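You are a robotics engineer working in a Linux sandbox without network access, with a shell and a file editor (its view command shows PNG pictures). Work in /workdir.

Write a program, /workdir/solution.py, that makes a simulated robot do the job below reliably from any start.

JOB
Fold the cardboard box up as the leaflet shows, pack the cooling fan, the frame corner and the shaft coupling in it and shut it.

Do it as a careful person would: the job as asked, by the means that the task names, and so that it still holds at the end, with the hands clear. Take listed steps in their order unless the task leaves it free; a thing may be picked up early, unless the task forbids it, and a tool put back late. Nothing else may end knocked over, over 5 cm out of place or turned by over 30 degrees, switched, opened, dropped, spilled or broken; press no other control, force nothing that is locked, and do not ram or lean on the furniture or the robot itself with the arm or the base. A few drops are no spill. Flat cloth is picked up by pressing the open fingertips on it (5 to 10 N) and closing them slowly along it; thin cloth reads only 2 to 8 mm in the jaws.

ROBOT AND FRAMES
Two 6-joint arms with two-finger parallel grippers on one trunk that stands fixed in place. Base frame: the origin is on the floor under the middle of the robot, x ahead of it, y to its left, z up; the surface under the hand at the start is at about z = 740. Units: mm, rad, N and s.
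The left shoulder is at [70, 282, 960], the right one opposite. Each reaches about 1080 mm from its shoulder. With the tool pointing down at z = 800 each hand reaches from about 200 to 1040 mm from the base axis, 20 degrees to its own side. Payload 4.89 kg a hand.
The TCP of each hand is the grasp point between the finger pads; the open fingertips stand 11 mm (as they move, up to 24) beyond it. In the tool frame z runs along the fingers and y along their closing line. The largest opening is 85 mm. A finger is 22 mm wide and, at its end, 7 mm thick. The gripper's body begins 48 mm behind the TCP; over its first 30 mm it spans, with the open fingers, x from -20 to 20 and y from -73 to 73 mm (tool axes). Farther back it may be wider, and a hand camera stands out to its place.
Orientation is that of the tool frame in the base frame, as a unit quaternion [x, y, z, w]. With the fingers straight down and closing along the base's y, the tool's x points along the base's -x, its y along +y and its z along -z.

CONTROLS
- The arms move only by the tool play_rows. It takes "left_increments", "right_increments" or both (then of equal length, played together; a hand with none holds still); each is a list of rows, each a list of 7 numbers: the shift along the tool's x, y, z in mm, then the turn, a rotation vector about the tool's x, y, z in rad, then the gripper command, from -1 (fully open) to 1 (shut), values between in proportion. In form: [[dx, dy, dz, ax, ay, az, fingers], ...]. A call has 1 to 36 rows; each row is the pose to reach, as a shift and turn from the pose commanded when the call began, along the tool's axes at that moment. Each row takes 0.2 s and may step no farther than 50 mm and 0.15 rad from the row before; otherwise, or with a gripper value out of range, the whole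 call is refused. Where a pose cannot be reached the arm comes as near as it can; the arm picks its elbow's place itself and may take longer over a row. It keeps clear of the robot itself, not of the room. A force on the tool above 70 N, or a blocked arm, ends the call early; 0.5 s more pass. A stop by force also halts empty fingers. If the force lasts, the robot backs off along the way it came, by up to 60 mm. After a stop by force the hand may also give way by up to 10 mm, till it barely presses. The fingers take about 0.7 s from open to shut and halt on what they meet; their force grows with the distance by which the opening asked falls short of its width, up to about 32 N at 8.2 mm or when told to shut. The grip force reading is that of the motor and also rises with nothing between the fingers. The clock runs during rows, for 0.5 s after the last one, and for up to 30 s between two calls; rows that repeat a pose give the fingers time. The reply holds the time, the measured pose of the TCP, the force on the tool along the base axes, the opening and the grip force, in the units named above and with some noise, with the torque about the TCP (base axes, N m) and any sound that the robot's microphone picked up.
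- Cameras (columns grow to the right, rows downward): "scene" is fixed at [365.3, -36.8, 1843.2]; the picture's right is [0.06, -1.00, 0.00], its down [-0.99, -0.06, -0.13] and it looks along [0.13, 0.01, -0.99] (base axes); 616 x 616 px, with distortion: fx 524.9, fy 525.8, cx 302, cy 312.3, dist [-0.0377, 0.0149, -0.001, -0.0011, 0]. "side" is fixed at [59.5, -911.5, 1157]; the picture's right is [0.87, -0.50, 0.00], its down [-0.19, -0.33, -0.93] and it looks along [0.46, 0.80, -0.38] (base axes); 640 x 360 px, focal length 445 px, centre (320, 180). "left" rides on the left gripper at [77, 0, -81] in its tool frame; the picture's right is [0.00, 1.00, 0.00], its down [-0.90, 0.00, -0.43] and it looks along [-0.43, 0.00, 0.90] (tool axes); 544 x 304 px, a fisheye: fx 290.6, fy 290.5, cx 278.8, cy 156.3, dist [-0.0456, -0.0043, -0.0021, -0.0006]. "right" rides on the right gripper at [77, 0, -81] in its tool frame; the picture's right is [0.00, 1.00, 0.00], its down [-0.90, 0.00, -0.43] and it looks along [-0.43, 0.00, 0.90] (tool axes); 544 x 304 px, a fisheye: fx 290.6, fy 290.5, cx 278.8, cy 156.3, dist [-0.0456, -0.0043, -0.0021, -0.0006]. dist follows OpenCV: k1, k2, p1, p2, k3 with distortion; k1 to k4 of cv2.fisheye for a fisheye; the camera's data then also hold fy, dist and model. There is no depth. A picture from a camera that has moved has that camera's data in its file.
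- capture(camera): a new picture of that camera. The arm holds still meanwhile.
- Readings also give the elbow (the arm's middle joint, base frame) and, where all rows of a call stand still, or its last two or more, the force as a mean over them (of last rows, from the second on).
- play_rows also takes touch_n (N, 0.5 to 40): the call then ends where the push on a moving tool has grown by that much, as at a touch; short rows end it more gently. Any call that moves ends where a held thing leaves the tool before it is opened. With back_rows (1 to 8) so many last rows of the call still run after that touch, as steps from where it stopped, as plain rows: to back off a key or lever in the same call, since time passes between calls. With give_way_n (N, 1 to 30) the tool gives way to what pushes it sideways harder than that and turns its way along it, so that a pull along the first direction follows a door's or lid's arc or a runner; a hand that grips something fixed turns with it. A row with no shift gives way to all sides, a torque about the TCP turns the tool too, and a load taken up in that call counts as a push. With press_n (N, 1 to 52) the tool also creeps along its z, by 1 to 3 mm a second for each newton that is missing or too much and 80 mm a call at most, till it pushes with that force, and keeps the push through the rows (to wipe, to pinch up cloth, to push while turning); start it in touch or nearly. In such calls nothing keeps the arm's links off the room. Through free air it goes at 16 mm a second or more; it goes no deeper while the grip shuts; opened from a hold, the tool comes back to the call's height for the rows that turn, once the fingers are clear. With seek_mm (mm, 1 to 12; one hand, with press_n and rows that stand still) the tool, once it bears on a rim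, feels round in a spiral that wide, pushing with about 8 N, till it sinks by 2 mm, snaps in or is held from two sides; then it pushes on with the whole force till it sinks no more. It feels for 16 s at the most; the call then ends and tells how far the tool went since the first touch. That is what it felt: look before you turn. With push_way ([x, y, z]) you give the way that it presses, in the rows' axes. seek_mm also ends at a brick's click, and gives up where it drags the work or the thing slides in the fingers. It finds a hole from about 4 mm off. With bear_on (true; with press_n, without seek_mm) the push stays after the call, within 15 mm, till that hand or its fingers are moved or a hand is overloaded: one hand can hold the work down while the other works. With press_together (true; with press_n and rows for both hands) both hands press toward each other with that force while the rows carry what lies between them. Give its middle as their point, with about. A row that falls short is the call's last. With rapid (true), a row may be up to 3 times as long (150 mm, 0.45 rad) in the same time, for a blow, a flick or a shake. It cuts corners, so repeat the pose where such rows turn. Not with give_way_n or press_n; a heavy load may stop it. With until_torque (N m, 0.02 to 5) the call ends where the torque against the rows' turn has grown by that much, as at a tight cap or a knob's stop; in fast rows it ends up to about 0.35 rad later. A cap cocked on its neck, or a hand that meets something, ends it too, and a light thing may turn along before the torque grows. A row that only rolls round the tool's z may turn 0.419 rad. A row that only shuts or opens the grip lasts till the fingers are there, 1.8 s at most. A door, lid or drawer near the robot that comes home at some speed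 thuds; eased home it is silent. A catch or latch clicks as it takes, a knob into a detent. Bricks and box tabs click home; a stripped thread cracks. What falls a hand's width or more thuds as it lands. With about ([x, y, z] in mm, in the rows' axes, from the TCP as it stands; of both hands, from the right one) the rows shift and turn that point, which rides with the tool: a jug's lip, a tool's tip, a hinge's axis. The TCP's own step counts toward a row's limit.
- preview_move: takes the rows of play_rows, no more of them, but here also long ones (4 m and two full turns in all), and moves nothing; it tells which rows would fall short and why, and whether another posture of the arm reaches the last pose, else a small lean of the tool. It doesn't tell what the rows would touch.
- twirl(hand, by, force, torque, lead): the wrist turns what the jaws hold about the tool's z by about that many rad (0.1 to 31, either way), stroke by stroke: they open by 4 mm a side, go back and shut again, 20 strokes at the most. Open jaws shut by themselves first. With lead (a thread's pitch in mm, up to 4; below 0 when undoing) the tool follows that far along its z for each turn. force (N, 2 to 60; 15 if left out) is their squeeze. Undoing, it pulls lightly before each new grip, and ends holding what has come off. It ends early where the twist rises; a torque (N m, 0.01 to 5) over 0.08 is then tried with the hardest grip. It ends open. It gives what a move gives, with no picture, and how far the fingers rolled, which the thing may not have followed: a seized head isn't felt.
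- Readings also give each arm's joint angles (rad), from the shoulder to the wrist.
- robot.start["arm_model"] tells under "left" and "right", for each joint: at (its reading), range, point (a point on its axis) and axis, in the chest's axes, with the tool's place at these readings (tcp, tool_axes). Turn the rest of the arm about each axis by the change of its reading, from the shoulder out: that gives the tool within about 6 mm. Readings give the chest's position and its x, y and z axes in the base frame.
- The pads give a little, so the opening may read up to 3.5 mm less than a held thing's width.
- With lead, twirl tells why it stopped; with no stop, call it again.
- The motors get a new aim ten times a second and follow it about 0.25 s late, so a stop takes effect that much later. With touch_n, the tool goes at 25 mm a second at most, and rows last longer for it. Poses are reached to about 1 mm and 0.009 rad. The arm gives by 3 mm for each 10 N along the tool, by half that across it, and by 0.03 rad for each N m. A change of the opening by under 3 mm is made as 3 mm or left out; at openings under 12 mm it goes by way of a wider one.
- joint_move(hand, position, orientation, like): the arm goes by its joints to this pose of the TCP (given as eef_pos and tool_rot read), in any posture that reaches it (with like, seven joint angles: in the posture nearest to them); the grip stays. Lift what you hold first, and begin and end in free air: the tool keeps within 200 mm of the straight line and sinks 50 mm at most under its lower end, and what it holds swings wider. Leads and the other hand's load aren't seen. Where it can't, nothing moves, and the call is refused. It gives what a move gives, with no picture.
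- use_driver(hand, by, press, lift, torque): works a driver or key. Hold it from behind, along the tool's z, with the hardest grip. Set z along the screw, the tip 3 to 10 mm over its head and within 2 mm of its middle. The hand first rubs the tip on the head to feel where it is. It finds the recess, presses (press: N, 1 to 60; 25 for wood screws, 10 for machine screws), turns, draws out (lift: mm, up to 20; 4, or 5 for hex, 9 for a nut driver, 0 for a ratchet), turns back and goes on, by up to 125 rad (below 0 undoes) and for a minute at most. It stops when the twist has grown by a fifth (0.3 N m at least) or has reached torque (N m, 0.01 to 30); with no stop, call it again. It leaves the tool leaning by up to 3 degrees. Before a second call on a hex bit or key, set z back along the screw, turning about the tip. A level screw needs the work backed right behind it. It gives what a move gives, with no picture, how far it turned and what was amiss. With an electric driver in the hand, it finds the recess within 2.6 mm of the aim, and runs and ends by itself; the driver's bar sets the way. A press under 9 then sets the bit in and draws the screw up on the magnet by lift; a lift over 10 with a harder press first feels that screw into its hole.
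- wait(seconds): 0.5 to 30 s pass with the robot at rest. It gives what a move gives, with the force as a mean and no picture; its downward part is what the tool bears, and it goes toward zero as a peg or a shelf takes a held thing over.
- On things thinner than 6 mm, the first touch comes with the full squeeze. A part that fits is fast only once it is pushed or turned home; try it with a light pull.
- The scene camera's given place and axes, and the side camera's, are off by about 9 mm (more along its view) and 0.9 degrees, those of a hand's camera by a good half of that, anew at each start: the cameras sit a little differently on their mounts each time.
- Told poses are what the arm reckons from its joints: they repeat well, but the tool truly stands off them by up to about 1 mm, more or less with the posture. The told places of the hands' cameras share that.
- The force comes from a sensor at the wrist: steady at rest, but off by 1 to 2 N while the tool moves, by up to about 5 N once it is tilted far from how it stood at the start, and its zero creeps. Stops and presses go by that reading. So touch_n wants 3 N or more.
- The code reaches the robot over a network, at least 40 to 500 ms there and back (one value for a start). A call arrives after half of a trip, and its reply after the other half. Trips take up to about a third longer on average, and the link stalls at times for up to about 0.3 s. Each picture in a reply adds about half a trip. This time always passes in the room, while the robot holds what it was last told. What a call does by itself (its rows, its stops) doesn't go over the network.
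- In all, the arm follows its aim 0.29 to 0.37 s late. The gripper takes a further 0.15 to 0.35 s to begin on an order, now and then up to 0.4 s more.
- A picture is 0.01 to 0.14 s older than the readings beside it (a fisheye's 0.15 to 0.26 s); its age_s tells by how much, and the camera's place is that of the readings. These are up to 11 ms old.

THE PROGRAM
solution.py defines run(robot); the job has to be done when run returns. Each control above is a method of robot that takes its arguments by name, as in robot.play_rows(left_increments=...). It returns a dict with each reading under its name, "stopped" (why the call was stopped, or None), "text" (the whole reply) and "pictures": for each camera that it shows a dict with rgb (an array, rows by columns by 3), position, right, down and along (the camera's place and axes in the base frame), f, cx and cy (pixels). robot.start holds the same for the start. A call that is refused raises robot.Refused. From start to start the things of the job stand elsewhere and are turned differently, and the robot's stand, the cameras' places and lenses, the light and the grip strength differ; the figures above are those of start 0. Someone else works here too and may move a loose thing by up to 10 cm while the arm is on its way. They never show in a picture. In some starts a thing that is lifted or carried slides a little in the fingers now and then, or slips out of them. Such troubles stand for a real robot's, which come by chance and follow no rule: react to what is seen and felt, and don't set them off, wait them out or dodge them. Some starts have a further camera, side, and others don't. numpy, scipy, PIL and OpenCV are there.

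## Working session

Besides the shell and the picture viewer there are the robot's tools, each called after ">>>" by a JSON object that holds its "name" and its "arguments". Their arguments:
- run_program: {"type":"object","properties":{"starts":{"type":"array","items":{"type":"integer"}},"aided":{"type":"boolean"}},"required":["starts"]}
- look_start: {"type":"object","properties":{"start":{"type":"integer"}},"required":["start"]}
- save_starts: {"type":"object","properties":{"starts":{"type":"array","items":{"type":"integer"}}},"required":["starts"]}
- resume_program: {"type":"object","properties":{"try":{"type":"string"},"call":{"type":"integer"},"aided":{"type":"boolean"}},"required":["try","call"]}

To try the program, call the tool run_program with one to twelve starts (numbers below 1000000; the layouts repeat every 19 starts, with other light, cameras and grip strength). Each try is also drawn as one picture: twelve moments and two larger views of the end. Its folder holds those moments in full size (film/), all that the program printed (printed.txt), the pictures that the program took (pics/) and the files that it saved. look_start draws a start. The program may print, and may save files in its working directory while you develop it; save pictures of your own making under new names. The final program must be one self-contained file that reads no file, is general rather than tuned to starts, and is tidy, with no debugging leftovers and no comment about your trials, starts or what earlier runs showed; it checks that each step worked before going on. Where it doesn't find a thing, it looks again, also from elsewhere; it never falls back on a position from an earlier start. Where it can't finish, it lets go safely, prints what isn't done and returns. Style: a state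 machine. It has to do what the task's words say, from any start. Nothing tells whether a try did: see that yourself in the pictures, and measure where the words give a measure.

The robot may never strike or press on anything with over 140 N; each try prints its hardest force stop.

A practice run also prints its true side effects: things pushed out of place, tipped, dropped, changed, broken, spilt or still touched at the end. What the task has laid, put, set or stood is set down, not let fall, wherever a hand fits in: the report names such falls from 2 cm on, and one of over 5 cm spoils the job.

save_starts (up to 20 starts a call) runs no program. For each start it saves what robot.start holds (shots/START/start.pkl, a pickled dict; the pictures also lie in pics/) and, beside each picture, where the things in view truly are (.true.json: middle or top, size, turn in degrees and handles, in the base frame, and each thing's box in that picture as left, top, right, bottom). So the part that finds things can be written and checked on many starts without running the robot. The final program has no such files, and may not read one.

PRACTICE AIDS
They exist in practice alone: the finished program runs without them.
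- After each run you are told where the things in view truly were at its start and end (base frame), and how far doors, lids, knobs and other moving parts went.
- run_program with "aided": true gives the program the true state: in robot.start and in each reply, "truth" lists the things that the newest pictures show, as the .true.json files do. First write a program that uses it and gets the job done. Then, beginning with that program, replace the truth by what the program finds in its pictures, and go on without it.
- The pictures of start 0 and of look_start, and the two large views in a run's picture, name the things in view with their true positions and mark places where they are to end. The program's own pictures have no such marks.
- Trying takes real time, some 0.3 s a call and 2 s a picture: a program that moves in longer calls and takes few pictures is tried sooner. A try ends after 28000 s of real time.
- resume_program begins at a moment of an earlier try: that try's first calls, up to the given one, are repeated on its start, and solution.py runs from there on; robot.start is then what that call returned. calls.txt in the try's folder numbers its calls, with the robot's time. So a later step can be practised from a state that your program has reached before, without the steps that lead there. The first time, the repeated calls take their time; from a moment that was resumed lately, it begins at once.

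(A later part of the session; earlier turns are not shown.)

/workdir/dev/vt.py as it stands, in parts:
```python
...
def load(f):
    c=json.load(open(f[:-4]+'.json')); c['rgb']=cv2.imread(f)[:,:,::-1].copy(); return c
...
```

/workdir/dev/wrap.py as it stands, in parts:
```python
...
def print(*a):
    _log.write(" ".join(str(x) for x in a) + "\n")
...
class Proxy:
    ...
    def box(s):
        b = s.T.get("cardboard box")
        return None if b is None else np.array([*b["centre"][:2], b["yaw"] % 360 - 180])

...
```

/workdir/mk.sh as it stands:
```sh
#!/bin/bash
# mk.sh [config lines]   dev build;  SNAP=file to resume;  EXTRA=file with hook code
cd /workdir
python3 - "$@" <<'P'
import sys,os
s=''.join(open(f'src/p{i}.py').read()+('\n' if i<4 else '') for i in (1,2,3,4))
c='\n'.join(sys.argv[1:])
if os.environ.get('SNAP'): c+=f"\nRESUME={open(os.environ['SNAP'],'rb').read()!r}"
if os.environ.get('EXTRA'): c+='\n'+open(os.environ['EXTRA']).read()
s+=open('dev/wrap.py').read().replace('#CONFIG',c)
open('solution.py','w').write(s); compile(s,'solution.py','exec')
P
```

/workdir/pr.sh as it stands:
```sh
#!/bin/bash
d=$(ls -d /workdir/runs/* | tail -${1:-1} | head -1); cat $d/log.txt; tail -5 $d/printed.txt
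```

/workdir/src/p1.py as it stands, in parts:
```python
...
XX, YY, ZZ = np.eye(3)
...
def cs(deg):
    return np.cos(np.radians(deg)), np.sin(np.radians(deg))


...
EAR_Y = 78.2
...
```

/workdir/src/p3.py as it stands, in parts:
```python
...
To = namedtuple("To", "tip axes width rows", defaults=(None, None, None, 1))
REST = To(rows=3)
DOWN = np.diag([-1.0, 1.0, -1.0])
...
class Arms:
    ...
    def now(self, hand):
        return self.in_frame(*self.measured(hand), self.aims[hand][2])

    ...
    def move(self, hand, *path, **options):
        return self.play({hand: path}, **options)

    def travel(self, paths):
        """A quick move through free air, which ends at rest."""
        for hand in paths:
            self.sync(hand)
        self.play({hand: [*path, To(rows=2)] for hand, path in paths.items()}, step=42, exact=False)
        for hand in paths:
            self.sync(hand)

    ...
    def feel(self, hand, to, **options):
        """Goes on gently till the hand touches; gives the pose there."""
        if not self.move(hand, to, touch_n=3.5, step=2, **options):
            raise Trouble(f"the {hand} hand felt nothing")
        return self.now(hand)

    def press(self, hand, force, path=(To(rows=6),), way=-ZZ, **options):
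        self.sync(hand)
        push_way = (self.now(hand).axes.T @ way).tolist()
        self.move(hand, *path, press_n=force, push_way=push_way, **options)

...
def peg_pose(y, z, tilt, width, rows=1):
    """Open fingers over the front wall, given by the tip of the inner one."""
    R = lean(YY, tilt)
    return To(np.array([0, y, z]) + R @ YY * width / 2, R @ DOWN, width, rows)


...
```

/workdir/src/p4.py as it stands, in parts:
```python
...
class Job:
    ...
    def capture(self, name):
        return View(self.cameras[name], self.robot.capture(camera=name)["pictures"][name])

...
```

```bash
cd /workdir && for s in 5 8 9; do echo "#### $s"; awk '/== FRONT_WALL/{f=1} /== FAR_WING/{print; f=0} f' runs/033_start$s/log.txt | cut -c1-260; done
```

```text
#### 5
== FRONT_WALL #98 277s pics 19 
    #100 281s R [  0.4 -44.9   3.7] F[-4.2  3.5 39. ] w0  
  #101 281s fit l q0.81 [81.] [ 516.1 -298.6   -0.9] moved [0.1 0.1 0. ] err [ 0.1 -0.6  0.1] {'near side': 87}  0.0s
    #102 284s L [ -0.5 191.3  50.8] F[ 0.5 -0.4  0.7] w30  
    #103 287s L [ -0.5 191.   10. ] F[ 0.2 -0.3  0.4] w30  
    #104 289s L [ -0.4 191.1   3.2] F[0.6 0.  0.9] w30 stopped in row 6 (left hand): touch 
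    #105 291s L [  0.8 180.3   2.6] F[ 1.2 12.7  2.9] w32  
    #106 294s L [  0.3 164.8  43.6] F[0.5 9.  3.9] w31  front=2 rim=24 inner=18
    #107 295s L [ -0.3 188.   28.4] F[0.8 0.  0.4] w30  front=0 rim=6 inner=3
    #108 298s L [  0.2 178.7   7.9] F[1.3 3.4 1.1] w30  
    #109 305s L [ -0.2 106.9 170.4] F[ 0.3  0.1 -0.1] w30  F.side=88 front=45 rim=25 inner=6
    #110 308s L [-39.7 119.9 234.8] F[ 0.2 -0.2  0. ] w85  
  #111 308s fit l q0.77 [77.] [ 515.8 -299.9   -0.7] moved [-0.3 -1.3  0.1] err [-0.2 -0.9  0.3] {'near side': 88}  0.1s
== INNER_WALL #111 308s pics 21 
    #113 312s L [ -0.3 178.2 130.2] F[ 1.2 -0.2  0.4] w60  
    #114 319s L [-0.1 67.3 12.6] F[-0.2 -2.   3.5] w34  F.side=90 F.front ear=91 front=90 rim=98 inner=52 N.front ear=91 N.side=90
    #115 325s L [-0.3 77.5 13. ] F[ 1.1 -5.  -0.1] w14 stopped in row 20 (left hand): the held thing left the tool rim=72 inner=102 N.front ear=90
    #116 327s L [-0.1 78.6 12.9] F[ 0.5 -5.9 -1.1] w13 stopped in row 3 (left hand): the held thing left the tool rim=70 inner=105
    #117 331s L [ 0.3 81.9  6.7] F[  0.9 -16.5  10.1] w15  inner=108
    #118 334s L [  0.   79.2 100.5] F[-0.1 -0.   0.4] w30  
    #119 337s L [-39.8 119.7 235.1] F[ 0.6 -0.7  0. ] w85  
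  #120 337s fit l q0.77 [77.] [ 515.2 -298.4   -0.3] moved [-0.6  1.5  0.4] err [-0.8 -0.4 -0.3] {'near side': 88}  0.1s
    #121 340s L [ 0.1 76.8 71.7] F[-0.2 -0.3  0.5] w0  
    #122 342s L [-0.3 76.9 60.1] F[0.6 0.5 2.2] w0 stopped in row 8 (left hand): touch 
    #123 345s L [-0.5 76.8 59.7] F[-2.1  0.7  9.7] w0  
    #124 348s L [-0.2 76.2 59.1] F[-6.7  5.1 32.6] w0  
    #125 349s L [ 0.2 77.7 73. ] F[-0.1  0.1  0. ] w0  
    #126 351s L [52.4 77.2 71.9] F[-0.1 -0.3  0. ] w0  
    #127 354s L [53.  77.2 60.1] F[ 0.4 -0.3  2. ] w0 stopped in row 8 (left hand): touch 
    #128 356s L [53.5 76.7 59.6] F[-0.1 -0.2  8.4] w0  
    #129 359s L [53.7 76.3 59.1] F[-4.9  4.7 32.8] w0  
    #130 361s L [52.5 77.5 72.5] F[-0.2 -0.4  0.2] w0  
    #131 363s L [-53.   77.5  71.7] F[0.1 0.2 0. ] w0  
    #132 366s L [-53.2  76.9  60.4] F[ 0.1 -0.7  0.7] w0 stopped in row 9 (left hand): touch 
    #133 368s L [-52.7  77.3  59.5] F[-1.   2.8  9.1] w0  
    #134 371s L [-52.7  76.2  59.1] F[-7.7  7.3 34.4] w0  
    #135 373s L [-52.8  77.8  74. ] F[-0.1 -0.2  0.1] w0  
    #136 375s L [-39.6 119.4 234.7] F[-0.2 -0.7  0.1] w85  
  #137 375s fit l q0.76 [76.] [ 515.5 -298.8   -0.3] moved [ 0.3 -0.4 -0. ] err [-0.5  0.2  0.7]   0.1s
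== FAR_WING #137 375s pics 23 
#### 8
== FRONT_WALL #98 234s pics 19 
    #100 236s R [  1.2 -47.2   3.6] F[-6.9  1.8 41.1] w0  
  #101 236s fit l q0.90 [90.] [ 533.7 -333.7   -0.1] moved [ 0.  -0.2 -0. ] err [-0.3  1.3 -0.1]   0.1s
    #102 240s L [  0.7 189.2  49.7] F[0.3 0.6 0. ] w30  
    #103 242s L [  0.5 191.   10. ] F[0.1 0.2 0. ] w30  
    #104 244s L [  0.7 190.8   1.8] F[ 1.1 -0.8  1.4] w30 stopped in row 7 (left hand): touch 
    #105 246s L [ -0.9 178.5   1.8] F[-0.6 12.3  0.9] w32  
    #106 248s L [  0.1 163.2  42.9] F[-0.4  9.3  3. ] w32  front=3 rim=23 inner=17
    #107 249s L [ -0.2 188.3  28.8] F[ 0.1 -0.2 -0.2] w30  front=0 rim=6 inner=2
    #108 251s L [  0.6 178.1   6.7] F[ 0.7  0.7 -0.6] w30  
    #109 258s L [ -0.6 108.8 171. ] F[-0.2 -0.4 -0.8] w30  F.side=87 front=45 rim=25 inner=4
    #110 259s L [-39.5 119.3 235. ] F[ 0.7 -0.4 -0.9] w85  
  #111 259s fit l q0.86 [86.] [ 534.4 -334.2   -0.2] moved [ 0.6 -0.6 -0.1] err [ 0.4  1.8 -0.2]   0.1s
== INNER_WALL #111 259s pics 21 
    #113 261s L [  0.6 178.7 130.3] F[ 0.3  0.1 -0.2] w60  
    #114 268s L [-0.8 68.1 13.5] F[ 0.5 -2.3  3.2] w34  F.side=90 F.front ear=91 front=90 rim=98 inner=54 N.front ear=91 N.side=90
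    #115 275s L [-1.  76.2 12.7] F[ 0.5 -4.2  1.3] w14 stopped in row 20 (left hand): the held thing left the tool F.front ear=90 rim=71 inner=104 N.front ear=90
    #116 278s L [-0.6 80.8  7.7] F[ -0.1 -16.3  10.8] w16  inner=109
    #117 281s L [ -0.4  79.7 100.8] F[ 0.3 -0.3 -0.8] w30  
    #118 283s L [-39.  119.5 234.1] F[ 0.  -0.2 -0.8] w85  
  #119 283s fit l q0.87 [87.] [ 533.5 -332.9    0.2] moved [-0.9  1.3  0.4] err [-1.5  2.1  0.2] {'near side': 89}  0.1s
    #120 285s L [-0.1 77.5 72.4] F[-0.  -0.1 -0.2] w0  
    #121 288s L [ 0.3 76.5 58.8] F[-0.8  0.   1.6] w0 stopped in row 10 (left hand): touch 
    #122 290s L [ 0.4 76.4 58.4] F[-0.1  0.5  9.5] w0  
    #123 292s L [ 0.6 75.8 58.2] F[-5.4  4.3 32.4] w0  rim=69
    #124 294s L [-1.6 77.4 72.6] F[ 0.1 -0.2 -1. ] w0  N.side=89
    #125 297s L [53.6 77.2 71.5] F[ 0.8 -0.5  0.1] w0  
    #126 300s L [53.9 77.5 59.2] F[-0.9  0.3  1.4] w0 stopped in row 9 (left hand): touch 
    #127 302s L [53.9 77.1 58.2] F[0.  0.1 9.8] w0  
    #128 304s L [54.1 76.5 57.7] F[-4.8  5.3 33.8] w0  
    #129 305s L [52.3 77.5 71.3] F[-0.4 -0.2 -0.9] w0  
    #130 307s L [-53.   76.5  72.4] F[ 0.1 -0.2  0. ] w0  
    #131 310s L [-52.4  76.7  58.9] F[-1.3 -0.3  1.7] w0 stopped in row 11 (left hand): touch 
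    #132 312s L [-52.3  76.6  58.4] F[-1.3  0.9 10.3] w0  
    #133 314s L [-52.3  75.9  57.7] F[-6.2  4.6 32.1] w0  
    #134 315s L [-53.4  77.8  73.8] F[ 0.3 -0.4 -1. ] w0  
    #135 317s L [-40.3 120.  234.1] F[-0.1 -0.4 -0.6] w85  
  #136 317s fit l q0.90 [90.] [ 533.8 -333.     0.1] moved [ 0.3 -0.  -0.1] err [-1.2  2.   0.1]   0.1s
== FAR_WING #136 317s pics 23 
#### 9
== FRONT_WALL #110 262s pics 23 
    #112 264s R [  1.4 -46.    3.7] F[-4.4  3.1 40.7] w0  
  #113 264s fit l q0.81 [81.] [ 454.9 -215.1   -0.9] moved [-0.  -0.1  0. ] err [0.9 0.9 0.1] {'near side': 86}  0.1s
    #114 267s L [  0.2 191.1  50.3] F[-0.3 -0.1  0.7] w30  
    #115 269s L [  0.4 190.5  10.4] F[ 0.2 -0.4  0.6] w30  
    #116 271s L [  0.5 190.6   2.9] F[ 0.4 -0.6  1. ] w30 stopped in row 6 (left hand): touch 
    #117 273s L [ -0.2 178.8   2.6] F[ 0.1 12.1  1.6] w32  
    #118 275s L [ -0.5 162.2  44.1] F[-0.7  8.2  3.7] w31  rim=26 inner=18
    #119 277s L [  0.2 188.4  28.5] F[-0.8  0.1  0.5] w30  rim=7 inner=3
    #120 279s L [  0.  177.1   7.6] F[-0.9  0.4 -0.1] w30  
    #121 286s L [  0.2 108.2 170.4] F[ 0.3 -0.3  0.1] w30  F.side=88 front=45 rim=26 inner=6 N.side=88
    #122 288s L [-39.8 119.7 235. ] F[ 0.  -0.1 -0.5] w85  
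  #123 288s fit l q0.74 [74.] [ 455.1 -215.5   -0.9] moved [ 0.2 -0.4  0. ] err [0.1 1.5 0.1]   0.1s
  #123 288s fit l q0.74 [74.] [ 455.1 -215.5   -0.9] moved [ 4.2 -0.4  0. ] err [0.1 1.5 0.1]   0.1s
== INNER_WALL #123 288s pics 25 
    #125 291s L [  0.  178.1 130.5] F[ 0.  -1.1  0.4] w60  
    #126 298s L [-1.  67.9 12.1] F[ 0.4 -2.5  3.4] w34  F.side=91 F.front ear=91 front=90 rim=98 inner=55 N.side=91 N.front ear=91
    #127 303s L [-0.9 78.4 12.3] F[ 1.2 -4.1 -0.9] w13 stopped in row 18 (left hand): the held thing left the tool rim=70 inner=108
    #128 307s L [ 0.2 80.9  5.5] F[ -1.6 -15.4  10.1] w14 heard: click, click rim=80 inner=100
    #129 310s L [ 0.2 78.6 99.5] F[-0.4 -0.9 -0.5] w30  
    #130 312s L [-0.1 77.4 72.4] F[-0.5  0.1  0.1] w0  
    #131 315s L [ 0.6 76.7 59.3] F[-0.   0.1  0.5] w0 stopped in row 9 (left hand): touch 
    #132 317s L [ 0.5 75.9 58.7] F[-0.7  0.6 10.1] w0  
    #133 319s L [ 0.6 75.3 56.8] F[-5.9  3.8 33.7] w0  rim=94 inner=85
    #134 320s L [-0.4 78.1 75.3] F[-0.3 -0.4  0.1] w0  
    #135 323s L [-39.6 119.7 234.7] F[ 1.  -0.2 -0.7] w85  
  #136 323s fit l q0.71 [71.] [ 454.8 -214.3   -0.7] moved [-0.3  1.2  0.2] err [-0.2  1.7  0.3]   0.1s
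  #136 323s fit l q0.71 [71.] [ 454.8 -214.3   -0.7] moved [ 3.7 -2.8  0.2] err [-0.2  1.7  0.3]   0.1s
== FAR_WING #136 323s pics 26 
```

```bash
cd /workdir && awk '/== INNER_WALL/{f=1} f' runs/032_start5/log.txt | cut -c1-260; cat dev/x1.py; ls start0/pics pics shots | head -40
```

```text
== INNER_WALL #0 308s pics 0 F.back ear=86 N.back ear=85 F.side=86 N.side=86 F.front ear=86 N.front ear=86 front=45 inner=7 rim=25
    #1 311s L [  0.3 179.  130.1] F[ 1.  -0.5  0.4] w60  
    #2 318s L [ 0.3 67.7 12.5] F[ 0.2 -2.2  3.6] w34  F.side=90 N.side=90 F.front ear=91 N.front ear=91 front=90 inner=52 rim=98
    #3 324s L [ 0.5 76.5 11.5] F[ -1.2 -12.2   0.1] w15  F.front ear=90 N.front ear=90 inner=101 rim=72
    #4 326s L [ 0.6 78.  11.6] F[ 1.1 -5.6 -1. ] w13 stopped in row 4 (left hand): the held thing left the tool; the commanded pose is now the measured one inner=106 rim=70
    #5 328s L [ 0.7 81.2 11.8] F[  2.1 -12.3  -1.4] w14  inner=109
    #6 330s L [ 0.5 82.4 11. ] F[  0.2 -12.1   4.7] w14  inner=104 rim=76
    #7 332s L [ 0.6 82.6  9. ] F[  0.6 -14.3   7.7] w14  inner=100 rim=80
    #8 335s L [ 0.5 82.7  6.3] F[  1.1 -14.1   7.7] w14 heard: click, click 
    #9 338s L [ 0.1 79.4 99.9] F[-0.1 -0.5 -0.3] w30  
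== end #9 338s pics 0 {}
STOP='INNER_WALL'
def HOOK(job,state):
    if state: return
    arms=job.arms; h='left'
    arms.travel({h:[peg_pose(150,140,20,60)]})
    arms.move(h, peg_pose(148, 82, 20, 60, 3), peg_pose(120, 85, 20, 60), peg_pose(92, 85, 20, 60), peg_pose(68, 78, 20, 60), REST,
      peg_pose(58, 72, 20, 60), peg_pose(53, 64, 20, 60),peg_pose(51, 56, 14, 36, 4),REST,peg_pose(52, 40, 5, 34, 3),peg_pose(52, 18, 0, 34, 4),peg_pose(52, 11, 0, 34, 2),REST)
    arms.move(h,*[peg_pose(y,11,0,w,3) for y,w in ((57,29),(62,24),(67,19),(71,13),(75,13))],REST)
    arms.move(h,peg_pose(78,11,0,13,3),REST)
    arms.move(h,peg_pose(79,7,0,13,3),REST)
    arms.move(h,peg_pose(80,4,0,13,3),REST)
    arms.move(h,peg_pose(80,1,0,13,3),REST)
    arms.move(h,peg_pose(73,5,0,13,2),To(width=30),REST,To((0,EAR_Y,100)))
pics:

shots:
0
1
10
11
12
13
14
15
16
17
18
2
3
4
5
6
7
8
9

start0/pics:
000_left.json
000_left.png
000_right.json
000_right.png
000_scene.json
000_scene.png
000_side.json
000_side.png
```

```bash
cd /workdir && for s in 5 8; do echo "#### $s"; awk '/== FAR_WING/{f=1} f' runs/033_start$s/log.txt | grep -n "rim=\|== " | cut -c1-220; done; ls runs/033_start5; cat runs/033_start5/printed.txt | head -20; python3 - <<'P'
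import json,glob
f=sorted(glob.glob('/workdir/shots/5/pics/*scene*.true.json'))[0]
for t in json.load(open(f))['things'] if isinstance(json.load(open(f)),dict) else json.load(open(f)):
    if 'box' in t['name']: print(json.dumps(t)[:420])
P
```

```text
#### 5
1:== FAR_WING #137 375s pics 23 
21:== NEAR_WING #155 427s pics 25 
23:    #157 434s L [-39.7  90.3 234.4] F[ 0.  -0.3  0.1] w85  front=52 rim=52 N.front ear=86
29:    #163 445s L [ 0.5 78.7 55.3] F[-0.   0.1  1. ] w40 stopped in row 1 (left hand): touch rim=55
35:== NEAR_WING #167 451s pics 29 
47:== NEAR_WING #177 468s pics 33 
59:== NEAR_WING #187 486s pics 37 
65:    #193 498s L [ 0.7 78.6 54.9] F[-0.3 -0.   1.9] w41 stopped in row 1 (left hand): touch front=50 rim=57 inner=61
67:    #194 501s L [  0.4  78.7 129.7] F[-0.8  0.3  0. ] w40 R [ -59.3 -441.8  285.2] F[-1.5  0.4  0.2] w85  rim=55
71:== NEAR_WING #197 504s pics 41 
84:== end #207 521s pics 45 {'NEAR_WING0': 5}
#### 8
1:== FAR_WING #136 317s pics 23 
21:== NEAR_WING #154 361s pics 25 
33:== FLAP #165 388s pics 26 
45:== BACK_WALL #176 410s pics 27 
47:    #179 416s L [-40.1  89.5 235.5] F[-0.1 -0.1 -0.7] w85  front=52 rim=52 N.front ear=85
57:== BACK_WALL #187 425s pics 31 
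63:    #201 434s L [ 0.4 77.9 53.3] F[-0.1  0.2 -0.1] w40 stopped in row 1 (left hand): touch front=50 rim=57 inner=60
65:    #202 436s L [  0.7  78.4 129.6] F[-0.1  0.1 -0.6] w40 R [ -82.2 -400.5  285.1] F[-0.6  0.4 -0.9] w85  rim=55 N.side=87
69:== BACK_WALL #205 438s pics 35 
75:    #214 446s L [ 0.1 78.4 52.3] F[-0.   0.7 -0.1] w40 stopped in row 2 (left hand): touch rim=58 inner=59
77:    #215 449s L [ -0.5  78.8 129.9] F[-0.4  0.2 -1. ] w40 R [ -83.4 -401.   284.7] F[-0.4  0.3 -1. ] w85  rim=55
81:== BACK_WALL #218 451s pics 39 
85:    #223 456s L [-48.   79.5  53.2] F[0.2 0.2 0. ] w40 stopped in row 2 (left hand): touch front=44 rim=57 inner=61
87:    #224 459s L [-52.   79.3 130.1] F[ 0.5  0.2 -1. ] w40 R [ -39.7 -255.6  284.9] F[-0.5  0.1 -1. ] w85  rim=55
93:== BACK_WALL #229 461s pics 45 
106:== end #240 471s pics 51 {'BACK_WALL0': 5}
calls.txt
film
film.png
log.txt
pics
printed.txt
snap_111_INNER_WALL.b64
snap_11_FAR_SIDE.b64
snap_137_FAR_WING.b64
snap_155_NEAR_WING.b64
snap_167_NEAR_WING.b64
snap_177_NEAR_WING.b64
snap_187_NEAR_WING.b64
snap_197_NEAR_WING.b64
snap_28_NEAR_SIDE.b64
snap_58_BACK_EARS.b64
snap_78_FRONT_EARS.b64
snap_98_FRONT_WALL.b64
solution.py
{"name": "cardboard box", "centre": [472.0, -186.0, 741.0], "size": [193.0, 163.0, 3.0], "yaw": 174.0, "tilt": 0, "foot_top_z": [740.0, 743.0], "box": [311, 292, 411, 403]}
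{"name": "cardboard box inside", "top": [472.0, -188.0, 743.0], "size": [166.0, 126.0], "yaw": 174.0}
{"name": "cardboard box left back ear", "centre": [584.0, -307.0, 741.0], "handles": [[570.0, -328.0, 741.0]], "moves": "turns", "axis": [-0.99, 0.11, 0.0], "pivot": [588.0, -277.0, 741.0], "now": 0.0, "shut_open": [90.0, 0.0], "box": [411, 289, 442, 319]}
{"name": "cardboard box leaflet", "centre": [812.0, -261.0, 873.0], "size": [420.0, 193.0, 265.0], "yaw": -103.0, "tilt": 0, "foot_top_z": [740.0, 1005.0], "box": [313, 69, 513, 276]}
{"name": "cardboard box left side", "centre": [596.0, -200.0, 741.0], "moves": "turns", "axis": [-0.11, -0.99, 0.0], "pivot": [568.0, -197.0, 741.0], "now": 0.0, "shut_open": [90.0, 0.0], "box": [337, 269, 417, 312]}
{"name": "cardboard box left lid wing", "centre": [561.0, -414.0, 741.0], "handles": [[577.0, -429.0, 741.0]], "moves": "turns", "axis": [-0.11, -0.99, 0.0], "pivot": [540.0, -408.0, 741.0], "now": 0.0, "shut_open": [90.0, 0.0], "box": [440, 309, 506, 341]}
{"name": "cardboard box back wall", "centre": [460.0, -294.0, 741.0], "moves": "turns", "axis": [-0.99, 0.11, 0.0], "pivot": [463.0, -267.0, 741.0], "now": -0.0, "shut_open": [90.0, 0.0], "box": [390, 313, 438, 410]}
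{"name": "cardboard box lid", "centre": [449.0, -398.0, 741.0], "moves": "turns", "axis": [-0.99, 0.11, 0.0], "pivot": [457.0, -322.0, 741.0], "now": 0.0, "shut_open": [90.0, 0.0], "box": [418, 321, 509, 431]}
{"name": "cardboard box left front ear", "centre": [608.0, -93.0, 741.0], "handles": [[599.0, -69.0, 741.0]], "moves": "turns", "axis": [0.99, -0.11, 0.0], "pivot": [605.0, -122.0, 741.0], "now": -0.0, "shut_open": [90.0, 0.0], "box": [310, 265, 344, 291]}
{"name": "cardboard box lid flap", "centre": [437.0, -497.0, 741.0], "handles": [[436.0, -512.0, 741.0]], "moves": "turns", "axis": [-0.99, 0.11, 0.0], "pivot": [440.0, -474.0, 741.0], "now": 0.0, "shut_open": [90.0, 0.0], "box": [495, 344, 530, 428]}
{"name": "cardboard box front wall", "centre": [485.0, -77.0, 741.0], "moves": "turns", "axis": [0.99, -0.11, 0.0], "pivot": [482.0, -105.0, 741.0], "now": -0.0, "shut_open": [90.0, 0.0], "box": [284, 284, 336, 380]}
{"name": "cardboard box right back ear", "centre": [337.0, -279.0, 741.0], "handles": [[339.0, -302.0, 741.0]], "moves": "turns", "axis": [-0.99, 0.11, 0.0], "pivot": [340.0, -250.0, 741.0], "now": 0.0, "shut_open": [90.0, 0.0], "box": [383, 403, 418, 434]}
```

```bash
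cd /workdir && cat > dev/x2.py <<'P'
STOP='INNER_WALL'
def tab():
    g=lambda n:PX.T[n]['now']
    f,r,i=g('front wall'),g('wall top'),g('inner wall')
    y=81.5+55*cs(f)[0]+6.9*cs(f+r)[0]; z=1.5+55*cs(f)[1]+6.9*cs(f+r)[1]
    print(f"        f{f:.1f} r{r:.1f} i{i:.1f} sum{f+r+i:.1f} tab Y{y+55.3*cs(f+r+i)[0]:.2f} z{z+55.3*cs(f+r+i)[1]:.2f} sides {g('left side'):.1f} {g('right side'):.1f} ears {g('left front ear'):.1f} {g('right front ear'):.1f} box {PX.box()}")
def HOOK(job,state):
    if state: return
    arms=job.arms; h='left'
    def mv(*p,**k): arms.move(h,*p,**k); tab()
    job.capture('left')
    arms.travel({h:[peg_pose(150,140,20,60)]})
    mv(peg_pose(148, 82, 20, 60, 3), peg_pose(120, 85, 20, 60), peg_pose(92, 85, 20, 60), peg_pose(68, 78, 20, 60), REST,
      peg_pose(58, 72, 20, 60), peg_pose(53, 64, 20, 60),peg_pose(51, 56, 14, 36, 4),REST,peg_pose(52, 40, 5, 34, 3),peg_pose(52, 18, 0, 34, 4),peg_pose(52, 12, 0, 34, 2),REST)
    mv(*[peg_pose(y,12,0,w,3) for y,w in ((57,29),(62,24),(67,19),(71,13))],REST)
    for y in (73,74,75,76,77,78,79,80): mv(peg_pose(y,12,0,13,2),REST)
    for z in (9,6,3,0): mv(peg_pose(80,z,0,13,3),REST)
    for y in (78,76,74): mv(peg_pose(y,0,0,13,2),REST)
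    mv(peg_pose(72,6,0,13,2),To(width=30),REST,To((0,EAR_Y,100)))
    print([ (k,v) for k,v in PX.T.items() if 'inner' in k or 'tab' in k or 'slot' in k])
P
SNAP=runs/033_start5/snap_111_INNER_WALL.b64 EXTRA=dev/x2.py ./mk.sh "VERBOSE=2"; grep -o "'[a-z ]*wall[a-z ]*'" -h runs/033_start5/*.txt | sort | uniq -c; sed -n 108,113p runs/033_start5/calls.txt | cut -c1-200
```

```text
108 297.5 s play_rows
109 305.4 s play_rows
110 308.2 s play_rows
111 308.7 s capture
112 309.5 s preview_move
113 311.7 s play_rows
```

>>> {"name": "resume_program", "arguments": {"try": "033_start5", "call": 111, "aided": true}}

```text
start 5: the program ran to its end; ended at 366 s after 23 calls; force stops 0; side effects: spares is still touched; picture: runs/034_start5/film.png
truly, at the start (base frame, mm): cardboard box middle [472.0, -186.0, 741.0], turned 174.0 degrees; cooling fan middle [669.0, 101.0, 758.0], turned -134.0 degrees; cardboard box inside top [472.0, -188.0, 743.0], turned 174.0 degrees; frame corner middle [613.0, 166.0, 762.0], turned -148.0 degrees; shaft coupling middle [558.0, 231.0, 763.0], turned -140.0 degrees; cardboard box left back ear middle [584.0, -307.0, 741.0], turned to 0.0 degrees (shut 90.0, open 0.0); cardboard box leaflet middle [812.0, -261.0, 873.0], turned -103.0 degrees; cardboard box left side middle [596.0, -200.0, 741.0], turned to 0.0 degrees (shut 90.0, open 0.0); cardboard box left lid wing middle [561.0, -414.0, 741.0], turned to 0.0 degrees (shut 90.0, open 0.0); cardboard box back wall middle [460.0, -294.0, 741.0], turned to -0.0 degrees (shut 90.0, open 0.0); spares board middle [613.0, 166.0, 744.0], turned -140.0 degrees; cardboard box lid middle [449.0, -398.0, 741.0], turned to 0.0 degrees (shut 90.0, open 0.0); cardboard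 box left front ear middle [608.0, -93.0, 741.0], turned to -0.0 degrees (shut 90.0, open 0.0); cardboard box lid flap middle [437.0, -497.0, 741.0], turned to 0.0 degrees (shut 90.0, open 0.0); cardboard box front wall middle [485.0, -77.0, 741.0], turned to -0.0 degrees (shut 90.0, open 0.0); cardboard box right back ear middle [337.0, -279.0, 741.0], turned to 0.0 degrees (shut 90.0, open 0.0)
truly, at the end (base frame, mm): cardboard box middle [516.0, -298.0, 741.0], turned 180.0 degrees; cooling fan middle [669.0, 101.0, 758.0], turned -134.0 degrees; cardboard box inside top [516.0, -300.0, 743.0], turned 180.0 degrees; frame corner middle [613.0, 166.0, 762.0], turned -148.0 degrees; shaft coupling middle [558.0, 231.0, 763.0], turned -140.0 degrees; cardboard box back wall middle [515.0, -407.0, 742.0], turned to 0.4 degrees (shut 90.0, open 0.0); cardboard box wall top middle [517.0, -219.0, 797.0], turned to 80.2 degrees (shut 90.0, open 0.0); cardboard box left back ear middle [583.0, -379.0, 769.0], turned to 85.7 degrees (shut 90.0, open 0.0); cardboard box right back ear middle [448.0, -378.0, 769.0], turned to 85.4 degrees (shut 90.0, open 0.0); cardboard box inner wall middle [517.0, -223.0, 771.0], turned to 99.0 degrees (shut 90.0, open 0.0); cardboard box front wall middle [517.0, -216.0, 769.0], turned to 89.6 degrees (shut 90.0, open 0.0); cardboard box left side middle [613.0, -299.0, 769.0], turned to 90.1 degrees (shut 90.0, open 0.0); cardboard box right side middle [420.0, -297.0, 769.0], turned to 90.1 degrees (shut 90.0, open 0.0); cardboard box left front ear middle [584.0, -220.0, 769.0], turned to 89.6 degrees (shut 90.0, open 0.0); cardboard box right front ear middle [450.0, -219.0, 769.0], turned to 89.6 degrees (shut 90.0, open 0.0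); cardboard box lid middle [515.0, -511.0, 742.0], turned to -0.4 degrees (shut 90.0, open 0.0)
truly, parts that move: cardboard box left back ear turns from 90 (shut) to 0 (open) degrees: 0 at the start, -57.7 to 157.6 on the way, 85.7 at the end; cardboard box left side turns from 90 (shut) to 0 (open) degrees: 0 at the start, 0 to 152.8 on the way, 90.1 at the end; cardboard box left lid wing turns from 90 (shut) to 0 (open) degrees: 0 at the start, 0 to 0 on the way, 0 at the end; cardboard box back wall turns from 90 (shut) to 0 (open) degrees: -0 at the start, -0 to 0.4 on the way, 0.4 at the end; cardboard box lid turns from 90 (shut) to 0 (open) degrees: 0 at the start, -0.4 to 0 on the way, -0.4 at the end; cardboard box left front ear turns from 90 (shut) to 0 (open) degrees: -0 at the start, -57.7 to 156.9 on the way, 89.6 at the end; cardboard box lid flap turns from 90 (shut) to 0 (open) degrees: 0 at the start, 0 to 0 on the way, 0 at the end; cardboard box front wall turns from 90 (shut) to 0 (open) degrees: -0 at the start, -0 to 90.4 on the way, 89.6 at the end
```

```bash
cd /workdir && ./pr.sh | cut -c1-330
```

```text
== INNER_WALL #0 309s pics 0 F.back ear=86 N.back ear=85 F.side=88 N.side=88 F.front ear=86 N.front ear=86 front=45 inner=6 rim=25
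    #2 312s L [ -0.8 178.2 130.3] F[ 0.6 -0.3  0.5] w60  
    #3 319s L [ 0.3 68.5 12.4] F[ 0.2 -1.6  3.3] w33  F.side=90 N.side=90 F.front ear=91 N.front ear=91 front=90 inner=54 rim=97
        f90.4 r97.4 i54.1 sum241.9 tab Y48.23 z6.78 sides 90.4 90.4 ears 91.0 91.1 box [ 516. -299.    0.]
    #4 322s L [ 0.5 71.7 11.7] F[ 0.9 -1.9  1. ] w25 stopped in row 4 (left hand): the held thing left the tool inner=64
    #5 323s L [ 0.5 73.2 12.2] F[0.4 1.9 0.4] w22 stopped in row 2 (left hand): the held thing left the tool inner=75 rim=88
    #6 327s L [-0.3 76.3 12.5] F[-0.6 -4.2  0.7] w16  inner=98 rim=74
        f89.2 r73.8 i98.0 sum261.0 tab Y67.02 z3.89 sides 90.2 90.2 ears 89.6 89.6 box [ 516. -299.    0.]
    #7 329s L [-0.3 76.7 12.5] F[ 0.5 -8.1  0.1] w15  inner=100
        f89.3 r72.6 i100.0 sum261.9 tab Y67.82 z3.89 sides 90.2 90.2 ears 89.6 89.6 box [ 516. -299.    0.]
    #8 332s L [-0.5 77.2 12.6] F[  1.6 -11.1   0. ] w14  inner=102 rim=72
        f89.4 r71.6 i102.0 sum263.0 tab Y68.81 z3.86 sides 90.2 90.1 ears 89.6 89.6 box [ 516. -299.    0.]
    #9 334s L [-0.4 77.3 12.6] F[ 1.6 -3.7 -0.4] w14 stopped in row 5 (left hand): the held thing left the tool 
    #10 336s L [-0.5 77.6 12.7] F[ -0.7 -11.3   0.1] w14  
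        f89.4 r71.3 i102.5 sum263.2 tab Y69.02 z3.87 sides 90.2 90.1 ears 89.6 89.6 box [ 516. -299.    0.]
    #11 338s L [-0.5 78.4 12.5] F[ -0.2 -12.3   0.1] w14  inner=104
        f89.5 r70.7 i103.9 sum264.1 tab Y69.80 z3.83 sides 90.2 90.1 ears 89.6 89.6 box [ 516. -298.    0.]
    #12 340s L [-0.2 79.4 12.5] F[ -0.2 -12.4   0.2] w14  inner=106 rim=70
        f89.6 r69.9 i105.6 sum265.1 tab Y70.70 z3.82 sides 90.1 90.1 ears 89.6 89.6 box [ 516. -298.    0.]
    #13 342s L [-0.2 81.  12.3] F[ -0.6 -11.3   0. ] w14  inner=108
        f89.8 r69.7 i108.0 sum267.5 tab Y72.82 z3.67 sides 90.1 90.1 ears 89.6 89.6 box [ 516. -298.    0.]
    #14 344s L [-0.3 81.9 12.3] F[ -0.6 -11.7   0. ] w14  
        f89.9 r69.4 i109.2 sum268.5 tab Y73.69 z3.66 sides 90.1 90.1 ears 89.6 89.6 box [ 516. -298.    0.]
    #15 346s L [-0.2 83.  12.2] F[  0.5 -12.2  -0.8] w14  
        f89.9 r71.3 i108.8 sum270.0 tab Y75.06 z3.42 sides 90.1 90.1 ears 89.6 89.6 box [ 516. -298.    0.]
    #16 349s L [-0.2 83.  11.9] F[  0.5 -10.8   2.9] w14  inner=106 rim=74
        f89.8 r74.2 i106.0 sum270.0 tab Y75.06 z3.10 sides 90.1 90.1 ears 89.6 89.6 box [ 516. -298.    0.]
    #17 351s L [-0.1 82.7  9.1] F[ 0.5 -9.8  5.5] w14  inner=102 rim=78
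        f89.7 r78.5 i101.8 sum270.0 tab Y75.03 z2.61 sides 90.1 90.1 ears 89.6 89.6 box [ 516. -298.    0.]
    #18 353s L [-0.1 82.8  6.3] F[ 0.1 -9.5  5.4] w14  
        f89.7 r80.0 i100.4 sum270.1 tab Y75.10 z2.43 sides 90.1 90.1 ears 89.6 89.6 box [ 516. -298.    0.]
    #19 356s L [-0.  82.8  3.5] F[  0.  -10.1   5.7] w14 heard: click, click inner=100 rim=80
        f89.7 r80.2 i100.2 sum270.1 tab Y75.09 z2.41 sides 90.1 90.1 ears 89.6 89.6 box [ 516. -298.    0.]
    #20 358s L [ 0.1 82.3  3. ] F[-1.8 -4.9  5.9] w13  
        f89.7 r80.2 i100.2 sum270.1 tab Y75.09 z2.41 sides 90.1 90.1 ears 89.6 89.6 box [ 516. -298.    0.]
    #21 360s L [-0.1 82.2  3.1] F[-2.4 -2.   5.6] w12  
        f89.7 r80.2 i100.2 sum270.1 tab Y75.09 z2.41 sides 90.1 90.1 ears 89.6 89.6 box [ 516. -298.    0.]
    #22 362s L [ 0.1 80.6  2.8] F[-0.5  0.6  5.5] w12  
        f89.7 r80.2 i100.2 sum270.1 tab Y75.09 z2.41 sides 90.1 90.1 ears 89.6 89.6 box [ 516. -298.    0.]
    #23 365s L [-0.1 77.9 99.7] F[-0.3 -0.3 -0.2] w30  
        f89.6 r80.2 i99.0 sum268.8 tab Y73.93 z2.43 sides 90.1 90.1 ears 89.6 89.6 box [ 516. -298.    0.]
[('inner wall', {'name': 'cardboard box inner wall', 'centre': [517.0, -223.0, 771.0], 'handles': [[517.0, -224.0, 751.0]], 'moves': 'turns', 'axis': [1.0, -0.01, 0.0], 'pivot': [517.0, -223.0, 798.0], 'now': 99.0, 'shut_open': [90.0, 0.0]})]
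== end #23 365s pics 1 {}
```

```bash
cd /workdir && python3 - <<'P'
s=open('dev/x2.py').read()
i=s.index("    mv(*[peg_pose(y,12,0,w,3)")
s=s[:i].replace("peg_pose(52, 12, 0, 34, 2)","peg_pose(52, 9, 0, 34, 2)")+'''    mv(peg_pose(70,11,0,34,8),REST)
    def pr(f,dz,rows):
        tip=arms.now(h).tip
        arms.press(h,f,[To(tip+ZZ*dz,rows=rows),REST],way=YY); tab()
    pr(17,3,8)
    pr(12,-12,10)
    mv(peg_pose(66,6,0,34,3),REST,To((0,EAR_Y+3,100)))
    for x in (0,):
        arms.travel({h: [To((x, 77, 95), DOWN, 0), To((x, 77, 72))]})
        arms.feel(h, To((x, 77, 50)))
        arms.press(h, 10);tab()
        arms.press(h, 20);tab()
        arms.press(h, 33, [To(rows=8)]);tab()
        mv(To((x, 77, 90), rows=3),REST)
'''
open('dev/x2.py','w').write(s)
P
SNAP=runs/033_start5/snap_111_INNER_WALL.b64 EXTRA=dev/x2.py ./mk.sh "VERBOSE=2"
```

```text
(no output)
```

>>> {"name": "resume_program", "arguments": {"try": "033_start5", "call": 111, "aided": true}}

```text
start 5: the program ran to its end; ended at 348 s after 13 calls; force stops 0; side effects: spares is still touched; picture: runs/035_start5/film.png
truly, at the start (base frame, mm): cardboard box middle [472.0, -186.0, 741.0], turned 174.0 degrees; cooling fan middle [669.0, 101.0, 758.0], turned -134.0 degrees; cardboard box inside top [472.0, -188.0, 743.0], turned 174.0 degrees; frame corner middle [613.0, 166.0, 762.0], turned -148.0 degrees; shaft coupling middle [558.0, 231.0, 763.0], turned -140.0 degrees; cardboard box left back ear middle [584.0, -307.0, 741.0], turned to 0.0 degrees (shut 90.0, open 0.0); cardboard box leaflet middle [812.0, -261.0, 873.0], turned -103.0 degrees; cardboard box left side middle [596.0, -200.0, 741.0], turned to 0.0 degrees (shut 90.0, open 0.0);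 cardboard box left lid wing middle [561.0, -414.0, 741.0], turned to 0.0 degrees (shut 90.0, open 0.0); cardboard box back wall middle [460.0, -294.0, 741.0], turned to -0.0 degrees (shut 90.0, open 0.0); spares board middle [613.0, 166.0, 744.0], turned -140.0 degrees; cardboard box lid middle [449.0, -398.0, 741.0], turned to 0.0 degrees (shut 90.0, open 0.0); cardboard box left front ear middle [608.0, -93.0, 741.0], turned to -0.0 degrees (shut 90.0, open 0.0); cardboard box lid flap middle [437.0, -497.0, 741.0], turned to 0.0 degrees (shut 90.0, open 0.0); cardboard box front wall middle [485.0, -77.0, 741.0], turned to -0.0 degrees (shut 90.0, open 0.0); cardboard box right back ear middle [337.0, -279.0, 741.0], turned to 0.0 degrees (shut 90.0, open 0.0)
truly, at the end (base frame, mm): cardboard box middle [516.0, -297.0, 741.0], turned 180.0 degrees; cooling fan middle [669.0, 101.0, 758.0], turned -134.0 degrees; cardboard box inside top [516.0, -299.0, 743.0], turned 180.0 degrees; frame corner middle [613.0, 166.0, 762.0], turned -148.0 degrees; shaft coupling middle [558.0, 231.0, 763.0], turned -140.0 degrees; cardboard box inner wall middle [517.0, -193.0, 802.0], turned to 41.4 degrees (shut 90.0, open 0.0); cardboard box back wall middle [515.0, -406.0, 742.0], turned to 0.5 degrees (shut 90.0, open 0.0); cardboard box left back ear middle [583.0, -378.0, 770.0], turned to 85.7 degrees (shut 90.0, open 0.0); cardboard box right back ear middle [447.0, -377.0, 770.0], turned to 85.3 degrees (shut 90.0, open 0.0); cardboard box wall top middle [517.0, -174.0, 781.0], turned to 54.8 degrees (shut 90.0, open 0.0); cardboard box front wall middle [517.0, -194.0, 759.0], turned to 40.1 degrees (shut 90.0, open 0.0); cardboard box left front ear middle [584.0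, -217.0, 770.0], turned to 85.8 degrees (shut 90.0, open 0.0); cardboard box right front ear middle [448.0, -216.0, 770.0], turned to 85.7 degrees (shut 90.0, open 0.0); cardboard box left side middle [613.0, -298.0, 769.0], turned to 88.6 degrees (shut 90.0, open 0.0); cardboard box right side middle [419.0, -296.0, 769.0], turned to 88.2 degrees (shut 90.0, open 0.0); cardboard box lid middle [515.0, -510.0, 742.0], turned to -0.5 degrees (shut 90.0, open 0.0)
truly, parts that move: cardboard box left back ear turns from 90 (shut) to 0 (open) degrees: 0 at the start, 0 to 85.8 on the way, 85.7 at the end; cardboard box left side turns from 90 (shut) to 0 (open) degrees: 0 at the start, 0 to 92 on the way, 88.6 at the end; cardboard box left lid wing turns from 90 (shut) to 0 (open) degrees: 0 at the start, 0 to 0 on the way, 0 at the end; cardboard box back wall turns from 90 (shut) to 0 (open) degrees: -0 at the start, -0 to 0.5 on the way, 0.5 at the end; cardboard box lid turns from 90 (shut) to 0 (open) degrees: 0 at the start, -0.5 to 0 on the way, -0.5 at the end; cardboard box left front ear turns from 90 (shut) to 0 (open) degrees: -0 at the start, -0 to 96 on the way, 85.8 at the end; cardboard box lid flap turns from 90 (shut) to 0 (open) degrees: 0 at the start, 0 to 0 on the way, 0 at the end; cardboard box front wall turns from 90 (shut) to 0 (open) degrees: -0 at the start, -0 to 90.5 on the way, 40.1 at the end
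```

```bash
cd /workdir && ./pr.sh | cut -c1-330
```

```text
== INNER_WALL #0 309s pics 0 F.back ear=86 N.back ear=85 F.side=88 N.side=88 F.front ear=86 N.front ear=86 front=45 inner=6 rim=25
    #2 312s L [ -0.6 178.4 129.6] F[0.6 0.  0.4] w60  
    #3 319s L [ 0.5 66.8 10. ] F[ 0.  -1.5  3.1] w34  F.side=90 N.side=90 F.front ear=90 N.front ear=91 front=90 inner=53 rim=98
        f90.5 r97.8 i52.9 sum241.2 tab Y47.55 z7.04 sides 90.3 90.4 ears 90.5 91.2 box [ 516. -299.    0.]
    #4 323s L [-0.6 80.2 12.5] F[  1.6 -18.1  -0.5] w37  N.front ear=90 front=89 inner=66 rim=95
        f88.9 r94.7 i66.4 sum250.0 tab Y56.76 z4.09 sides 90.3 90.4 ears 89.6 89.6 box [ 516. -298.    0.]
    #5 326s L [-0.4 81.6 14. ] F[  0.8 -15.6  -2.7] w36  inner=69 rim=93
        f88.9 r92.8 i69.0 sum250.7 tab Y57.38 z4.09 sides 90.2 90.4 ears 89.6 89.6 box [ 516. -297.    0.]
    #6 330s L [ 0.7 80.9 10.2] F[ -0.2 -12.5  13.6] w36  
        f88.9 r92.0 i70.0 sum250.9 tab Y57.56 z4.13 sides 90.2 90.4 ears 89.6 89.6 box [ 516. -297.    0.]
    #7 333s L [ 0.3 84.8 91.9] F[ 0.1 -0.2 -0.1] w34  F.side=89 N.side=88 F.front ear=86 N.front ear=86 front=51 inner=42 rim=55
        f51.3 r54.9 i41.5 sum147.7 tab Y67.22 z80.60 sides 88.6 88.2 ears 86.1 85.9 box [ 516. -297.    0.]
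    #8 335s L [-0.3 76.4 72.4] F[ 0.6 -0.5  1.4] w0  front=42 inner=46 rim=61
    #9 338s L [-0.5 77.4 60.9] F[ 0.  -0.7  1.4] w0 stopped in row 9 (left hand): touch front=35 inner=54 rim=69
    #10 340s L [ 0.1 77.2 57.6] F[-3.2 -0.7  9.3] w0  F.side=91 N.side=91 F.front ear=88 N.front ear=88 inner=56
        f34.0 r69.9 i55.6 sum159.5 tab Y73.64 z58.32 sides 90.8 90.7 ears 87.9 88.3 box [ 516. -297.    0.]
    #11 342s L [ 0.3 76.5 57. ] F[-5.5  1.7 20. ] w0  
        f34.0 r69.9 i55.7 sum159.6 tab Y73.61 z58.23 sides 90.8 90.7 ears 89.4 89.8 box [ 516. -297.    0.]
    #12 345s L [ 0.5 76.  49.4] F[-4.   2.8 28.9] w0  F.front ear=96 N.front ear=96 front=28 rim=73
        f27.8 r73.1 i56.9 sum157.8 tab Y77.65 z54.82 sides 92.0 92.0 ears 96.0 96.1 box [ 516. -297.    0.]
    #13 347s L [-0.2 78.3 76. ] F[-0.1 -0.2  0.1] w0  F.side=89 N.side=88 F.front ear=86 N.front ear=86 front=40 inner=41 rim=55
        f40.1 r54.8 i41.4 sum136.3 tab Y83.00 z82.01 sides 88.6 88.2 ears 85.8 85.7 box [ 516. -297.    0.]
== end #13 347s pics 1 {}
```

```bash
cd /workdir && python3 - <<'P'
s=open('dev/x2.py').read()
s=s.replace("peg_pose(52, 9, 0, 34, 2)","peg_pose(52, 12, 0, 34, 2)").replace("    mv(peg_pose(70,11,0,34,8),REST)\n","    mv(*[peg_pose(y,12,0,w,3) for y,w in ((57,29),(62,24),(67,19),(71,13),(74,13))],peg_pose(74,12,0,24,2),REST)\n")
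s=s.replace("pr(17,3,8)","pr(17,2,8)").replace("mv(peg_pose(66,6,0,34,3),REST,To((0,EAR_Y+3,100)))","mv(peg_pose(68,6,0,24,3),REST,To((0,EAR_Y+1,100)))")
open('dev/x2.py','w').write(s)
P
SNAP=runs/033_start5/snap_111_INNER_WALL.b64 EXTRA=dev/x2.py ./mk.sh "VERBOSE=2"
```

```text
(no output)
```

>>> {"name": "resume_program", "arguments": {"try": "033_start5", "call": 111, "aided": true}}

```text
start 5: the program ran to its end; ended at 350 s after 13 calls; force stops 0; side effects: spares is still touched; picture: runs/036_start5/film.png
truly, at the start (base frame, mm): cardboard box middle [472.0, -186.0, 741.0], turned 174.0 degrees; cooling fan middle [669.0, 101.0, 758.0], turned -134.0 degrees; cardboard box inside top [472.0, -188.0, 743.0], turned 174.0 degrees; frame corner middle [613.0, 166.0, 762.0], turned -148.0 degrees; shaft coupling middle [558.0, 231.0, 763.0], turned -140.0 degrees; cardboard box left back ear middle [584.0, -307.0, 741.0], turned to 0.0 degrees (shut 90.0, open 0.0); cardboard box leaflet middle [812.0, -261.0, 873.0], turned -103.0 degrees; cardboard box left side middle [596.0, -200.0, 741.0], turned to 0.0 degrees (shut 90.0, open 0.0); cardboard box left lid wing middle [561.0, -414.0, 741.0], turned to 0.0 degrees (shut 90.0, open 0.0); cardboard box back wall middle [460.0, -294.0, 741.0], turned to -0.0 degrees (shut 90.0, open 0.0); spares board middle [613.0, 166.0, 744.0], turned -140.0 degrees; cardboard box lid middle [449.0, -398.0, 741.0], turned to 0.0 degrees (shut 90.0, open 0.0); cardboard box left front ear middle [608.0, -93.0, 741.0], turned to -0.0 degrees (shut 90.0, open 0.0); cardboard box lid flap middle [437.0, -497.0, 741.0], turned to 0.0 degrees (shut 90.0, open 0.0); cardboard box front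 wall middle [485.0, -77.0, 741.0], turned to -0.0 degrees (shut 90.0, open 0.0); cardboard box right back ear middle [337.0, -279.0, 741.0], turned to 0.0 degrees (shut 90.0, open 0.0)
truly, at the end (base frame, mm): cardboard box middle [516.0, -298.0, 741.0], turned 180.0 degrees; cooling fan middle [669.0, 101.0, 758.0], turned -134.0 degrees; cardboard box inside top [516.0, -300.0, 743.0], turned 180.0 degrees; frame corner middle [613.0, 166.0, 762.0], turned -148.0 degrees; shaft coupling middle [558.0, 231.0, 763.0], turned -140.0 degrees; cardboard box wall top middle [517.0, -220.0, 796.0], turned to 94.0 degrees (shut 90.0, open 0.0); cardboard box back wall middle [515.0, -407.0, 742.0], turned to 0.4 degrees (shut 90.0, open 0.0); cardboard box front wall middle [517.0, -216.0, 769.0], turned to 89.5 degrees (shut 90.0, open 0.0); cardboard box inner wall middle [517.0, -224.0, 769.0], turned to 85.2 degrees (shut 90.0, open 0.0); cardboard box left back ear middle [583.0, -379.0, 769.0], turned to 85.7 degrees (shut 90.0, open 0.0); cardboard box right back ear middle [448.0, -378.0, 769.0], turned to 85.4 degrees (shut 90.0, open 0.0); cardboard box left front ear middle [584.0, -220.0, 769.0], turned to 89.6 degrees (shut 90.0, open 0.0); cardboard box right front ear middle [450.0, -219.0, 769.0], turned to 89.6 degrees (shut 90.0, open 0.0); cardboard box left side middle [612.0, -299.0, 769.0], turned to 90.2 degrees (shut 90.0, open 0.0); cardboard box right side middle [420.0, -298.0, 769.0], turned to 90.4 degrees (shut 90.0, open 0.0); cardboard box lid middle [515.0, -511.0, 742.0], turned to -0.4 degrees (shut 90.0, open 0.0)
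truly, parts that move: cardboard box left back ear turns from 90 (shut) to 0 (open) degrees: 0 at the start, 0 to 85.8 on the way, 85.7 at the end; cardboard box left side turns from 90 (shut) to 0 (open) degrees: 0 at the start, 0 to 90.3 on the way, 90.2 at the end; cardboard box left lid wing turns from 90 (shut) to 0 (open) degrees: 0 at the start, 0 to 0 on the way, 0 at the end; cardboard box back wall turns from 90 (shut) to 0 (open) degrees: -0 at the start, -0 to 0.4 on the way, 0.4 at the end; cardboard box lid turns from 90 (shut) to 0 (open) degrees: 0 at the start, -0.4 to 0 on the way, -0.4 at the end; cardboard box left front ear turns from 90 (shut) to 0 (open) degrees: -0 at the start, -0 to 90.5 on the way, 89.6 at the end; cardboard box lid flap turns from 90 (shut) to 0 (open) degrees: 0 at the start, 0 to 0 on the way, 0 at the end; cardboard box front wall turns from 90 (shut) to 0 (open) degrees: -0 at the start, -0 to 90.5 on the way, 89.5 at the end
```

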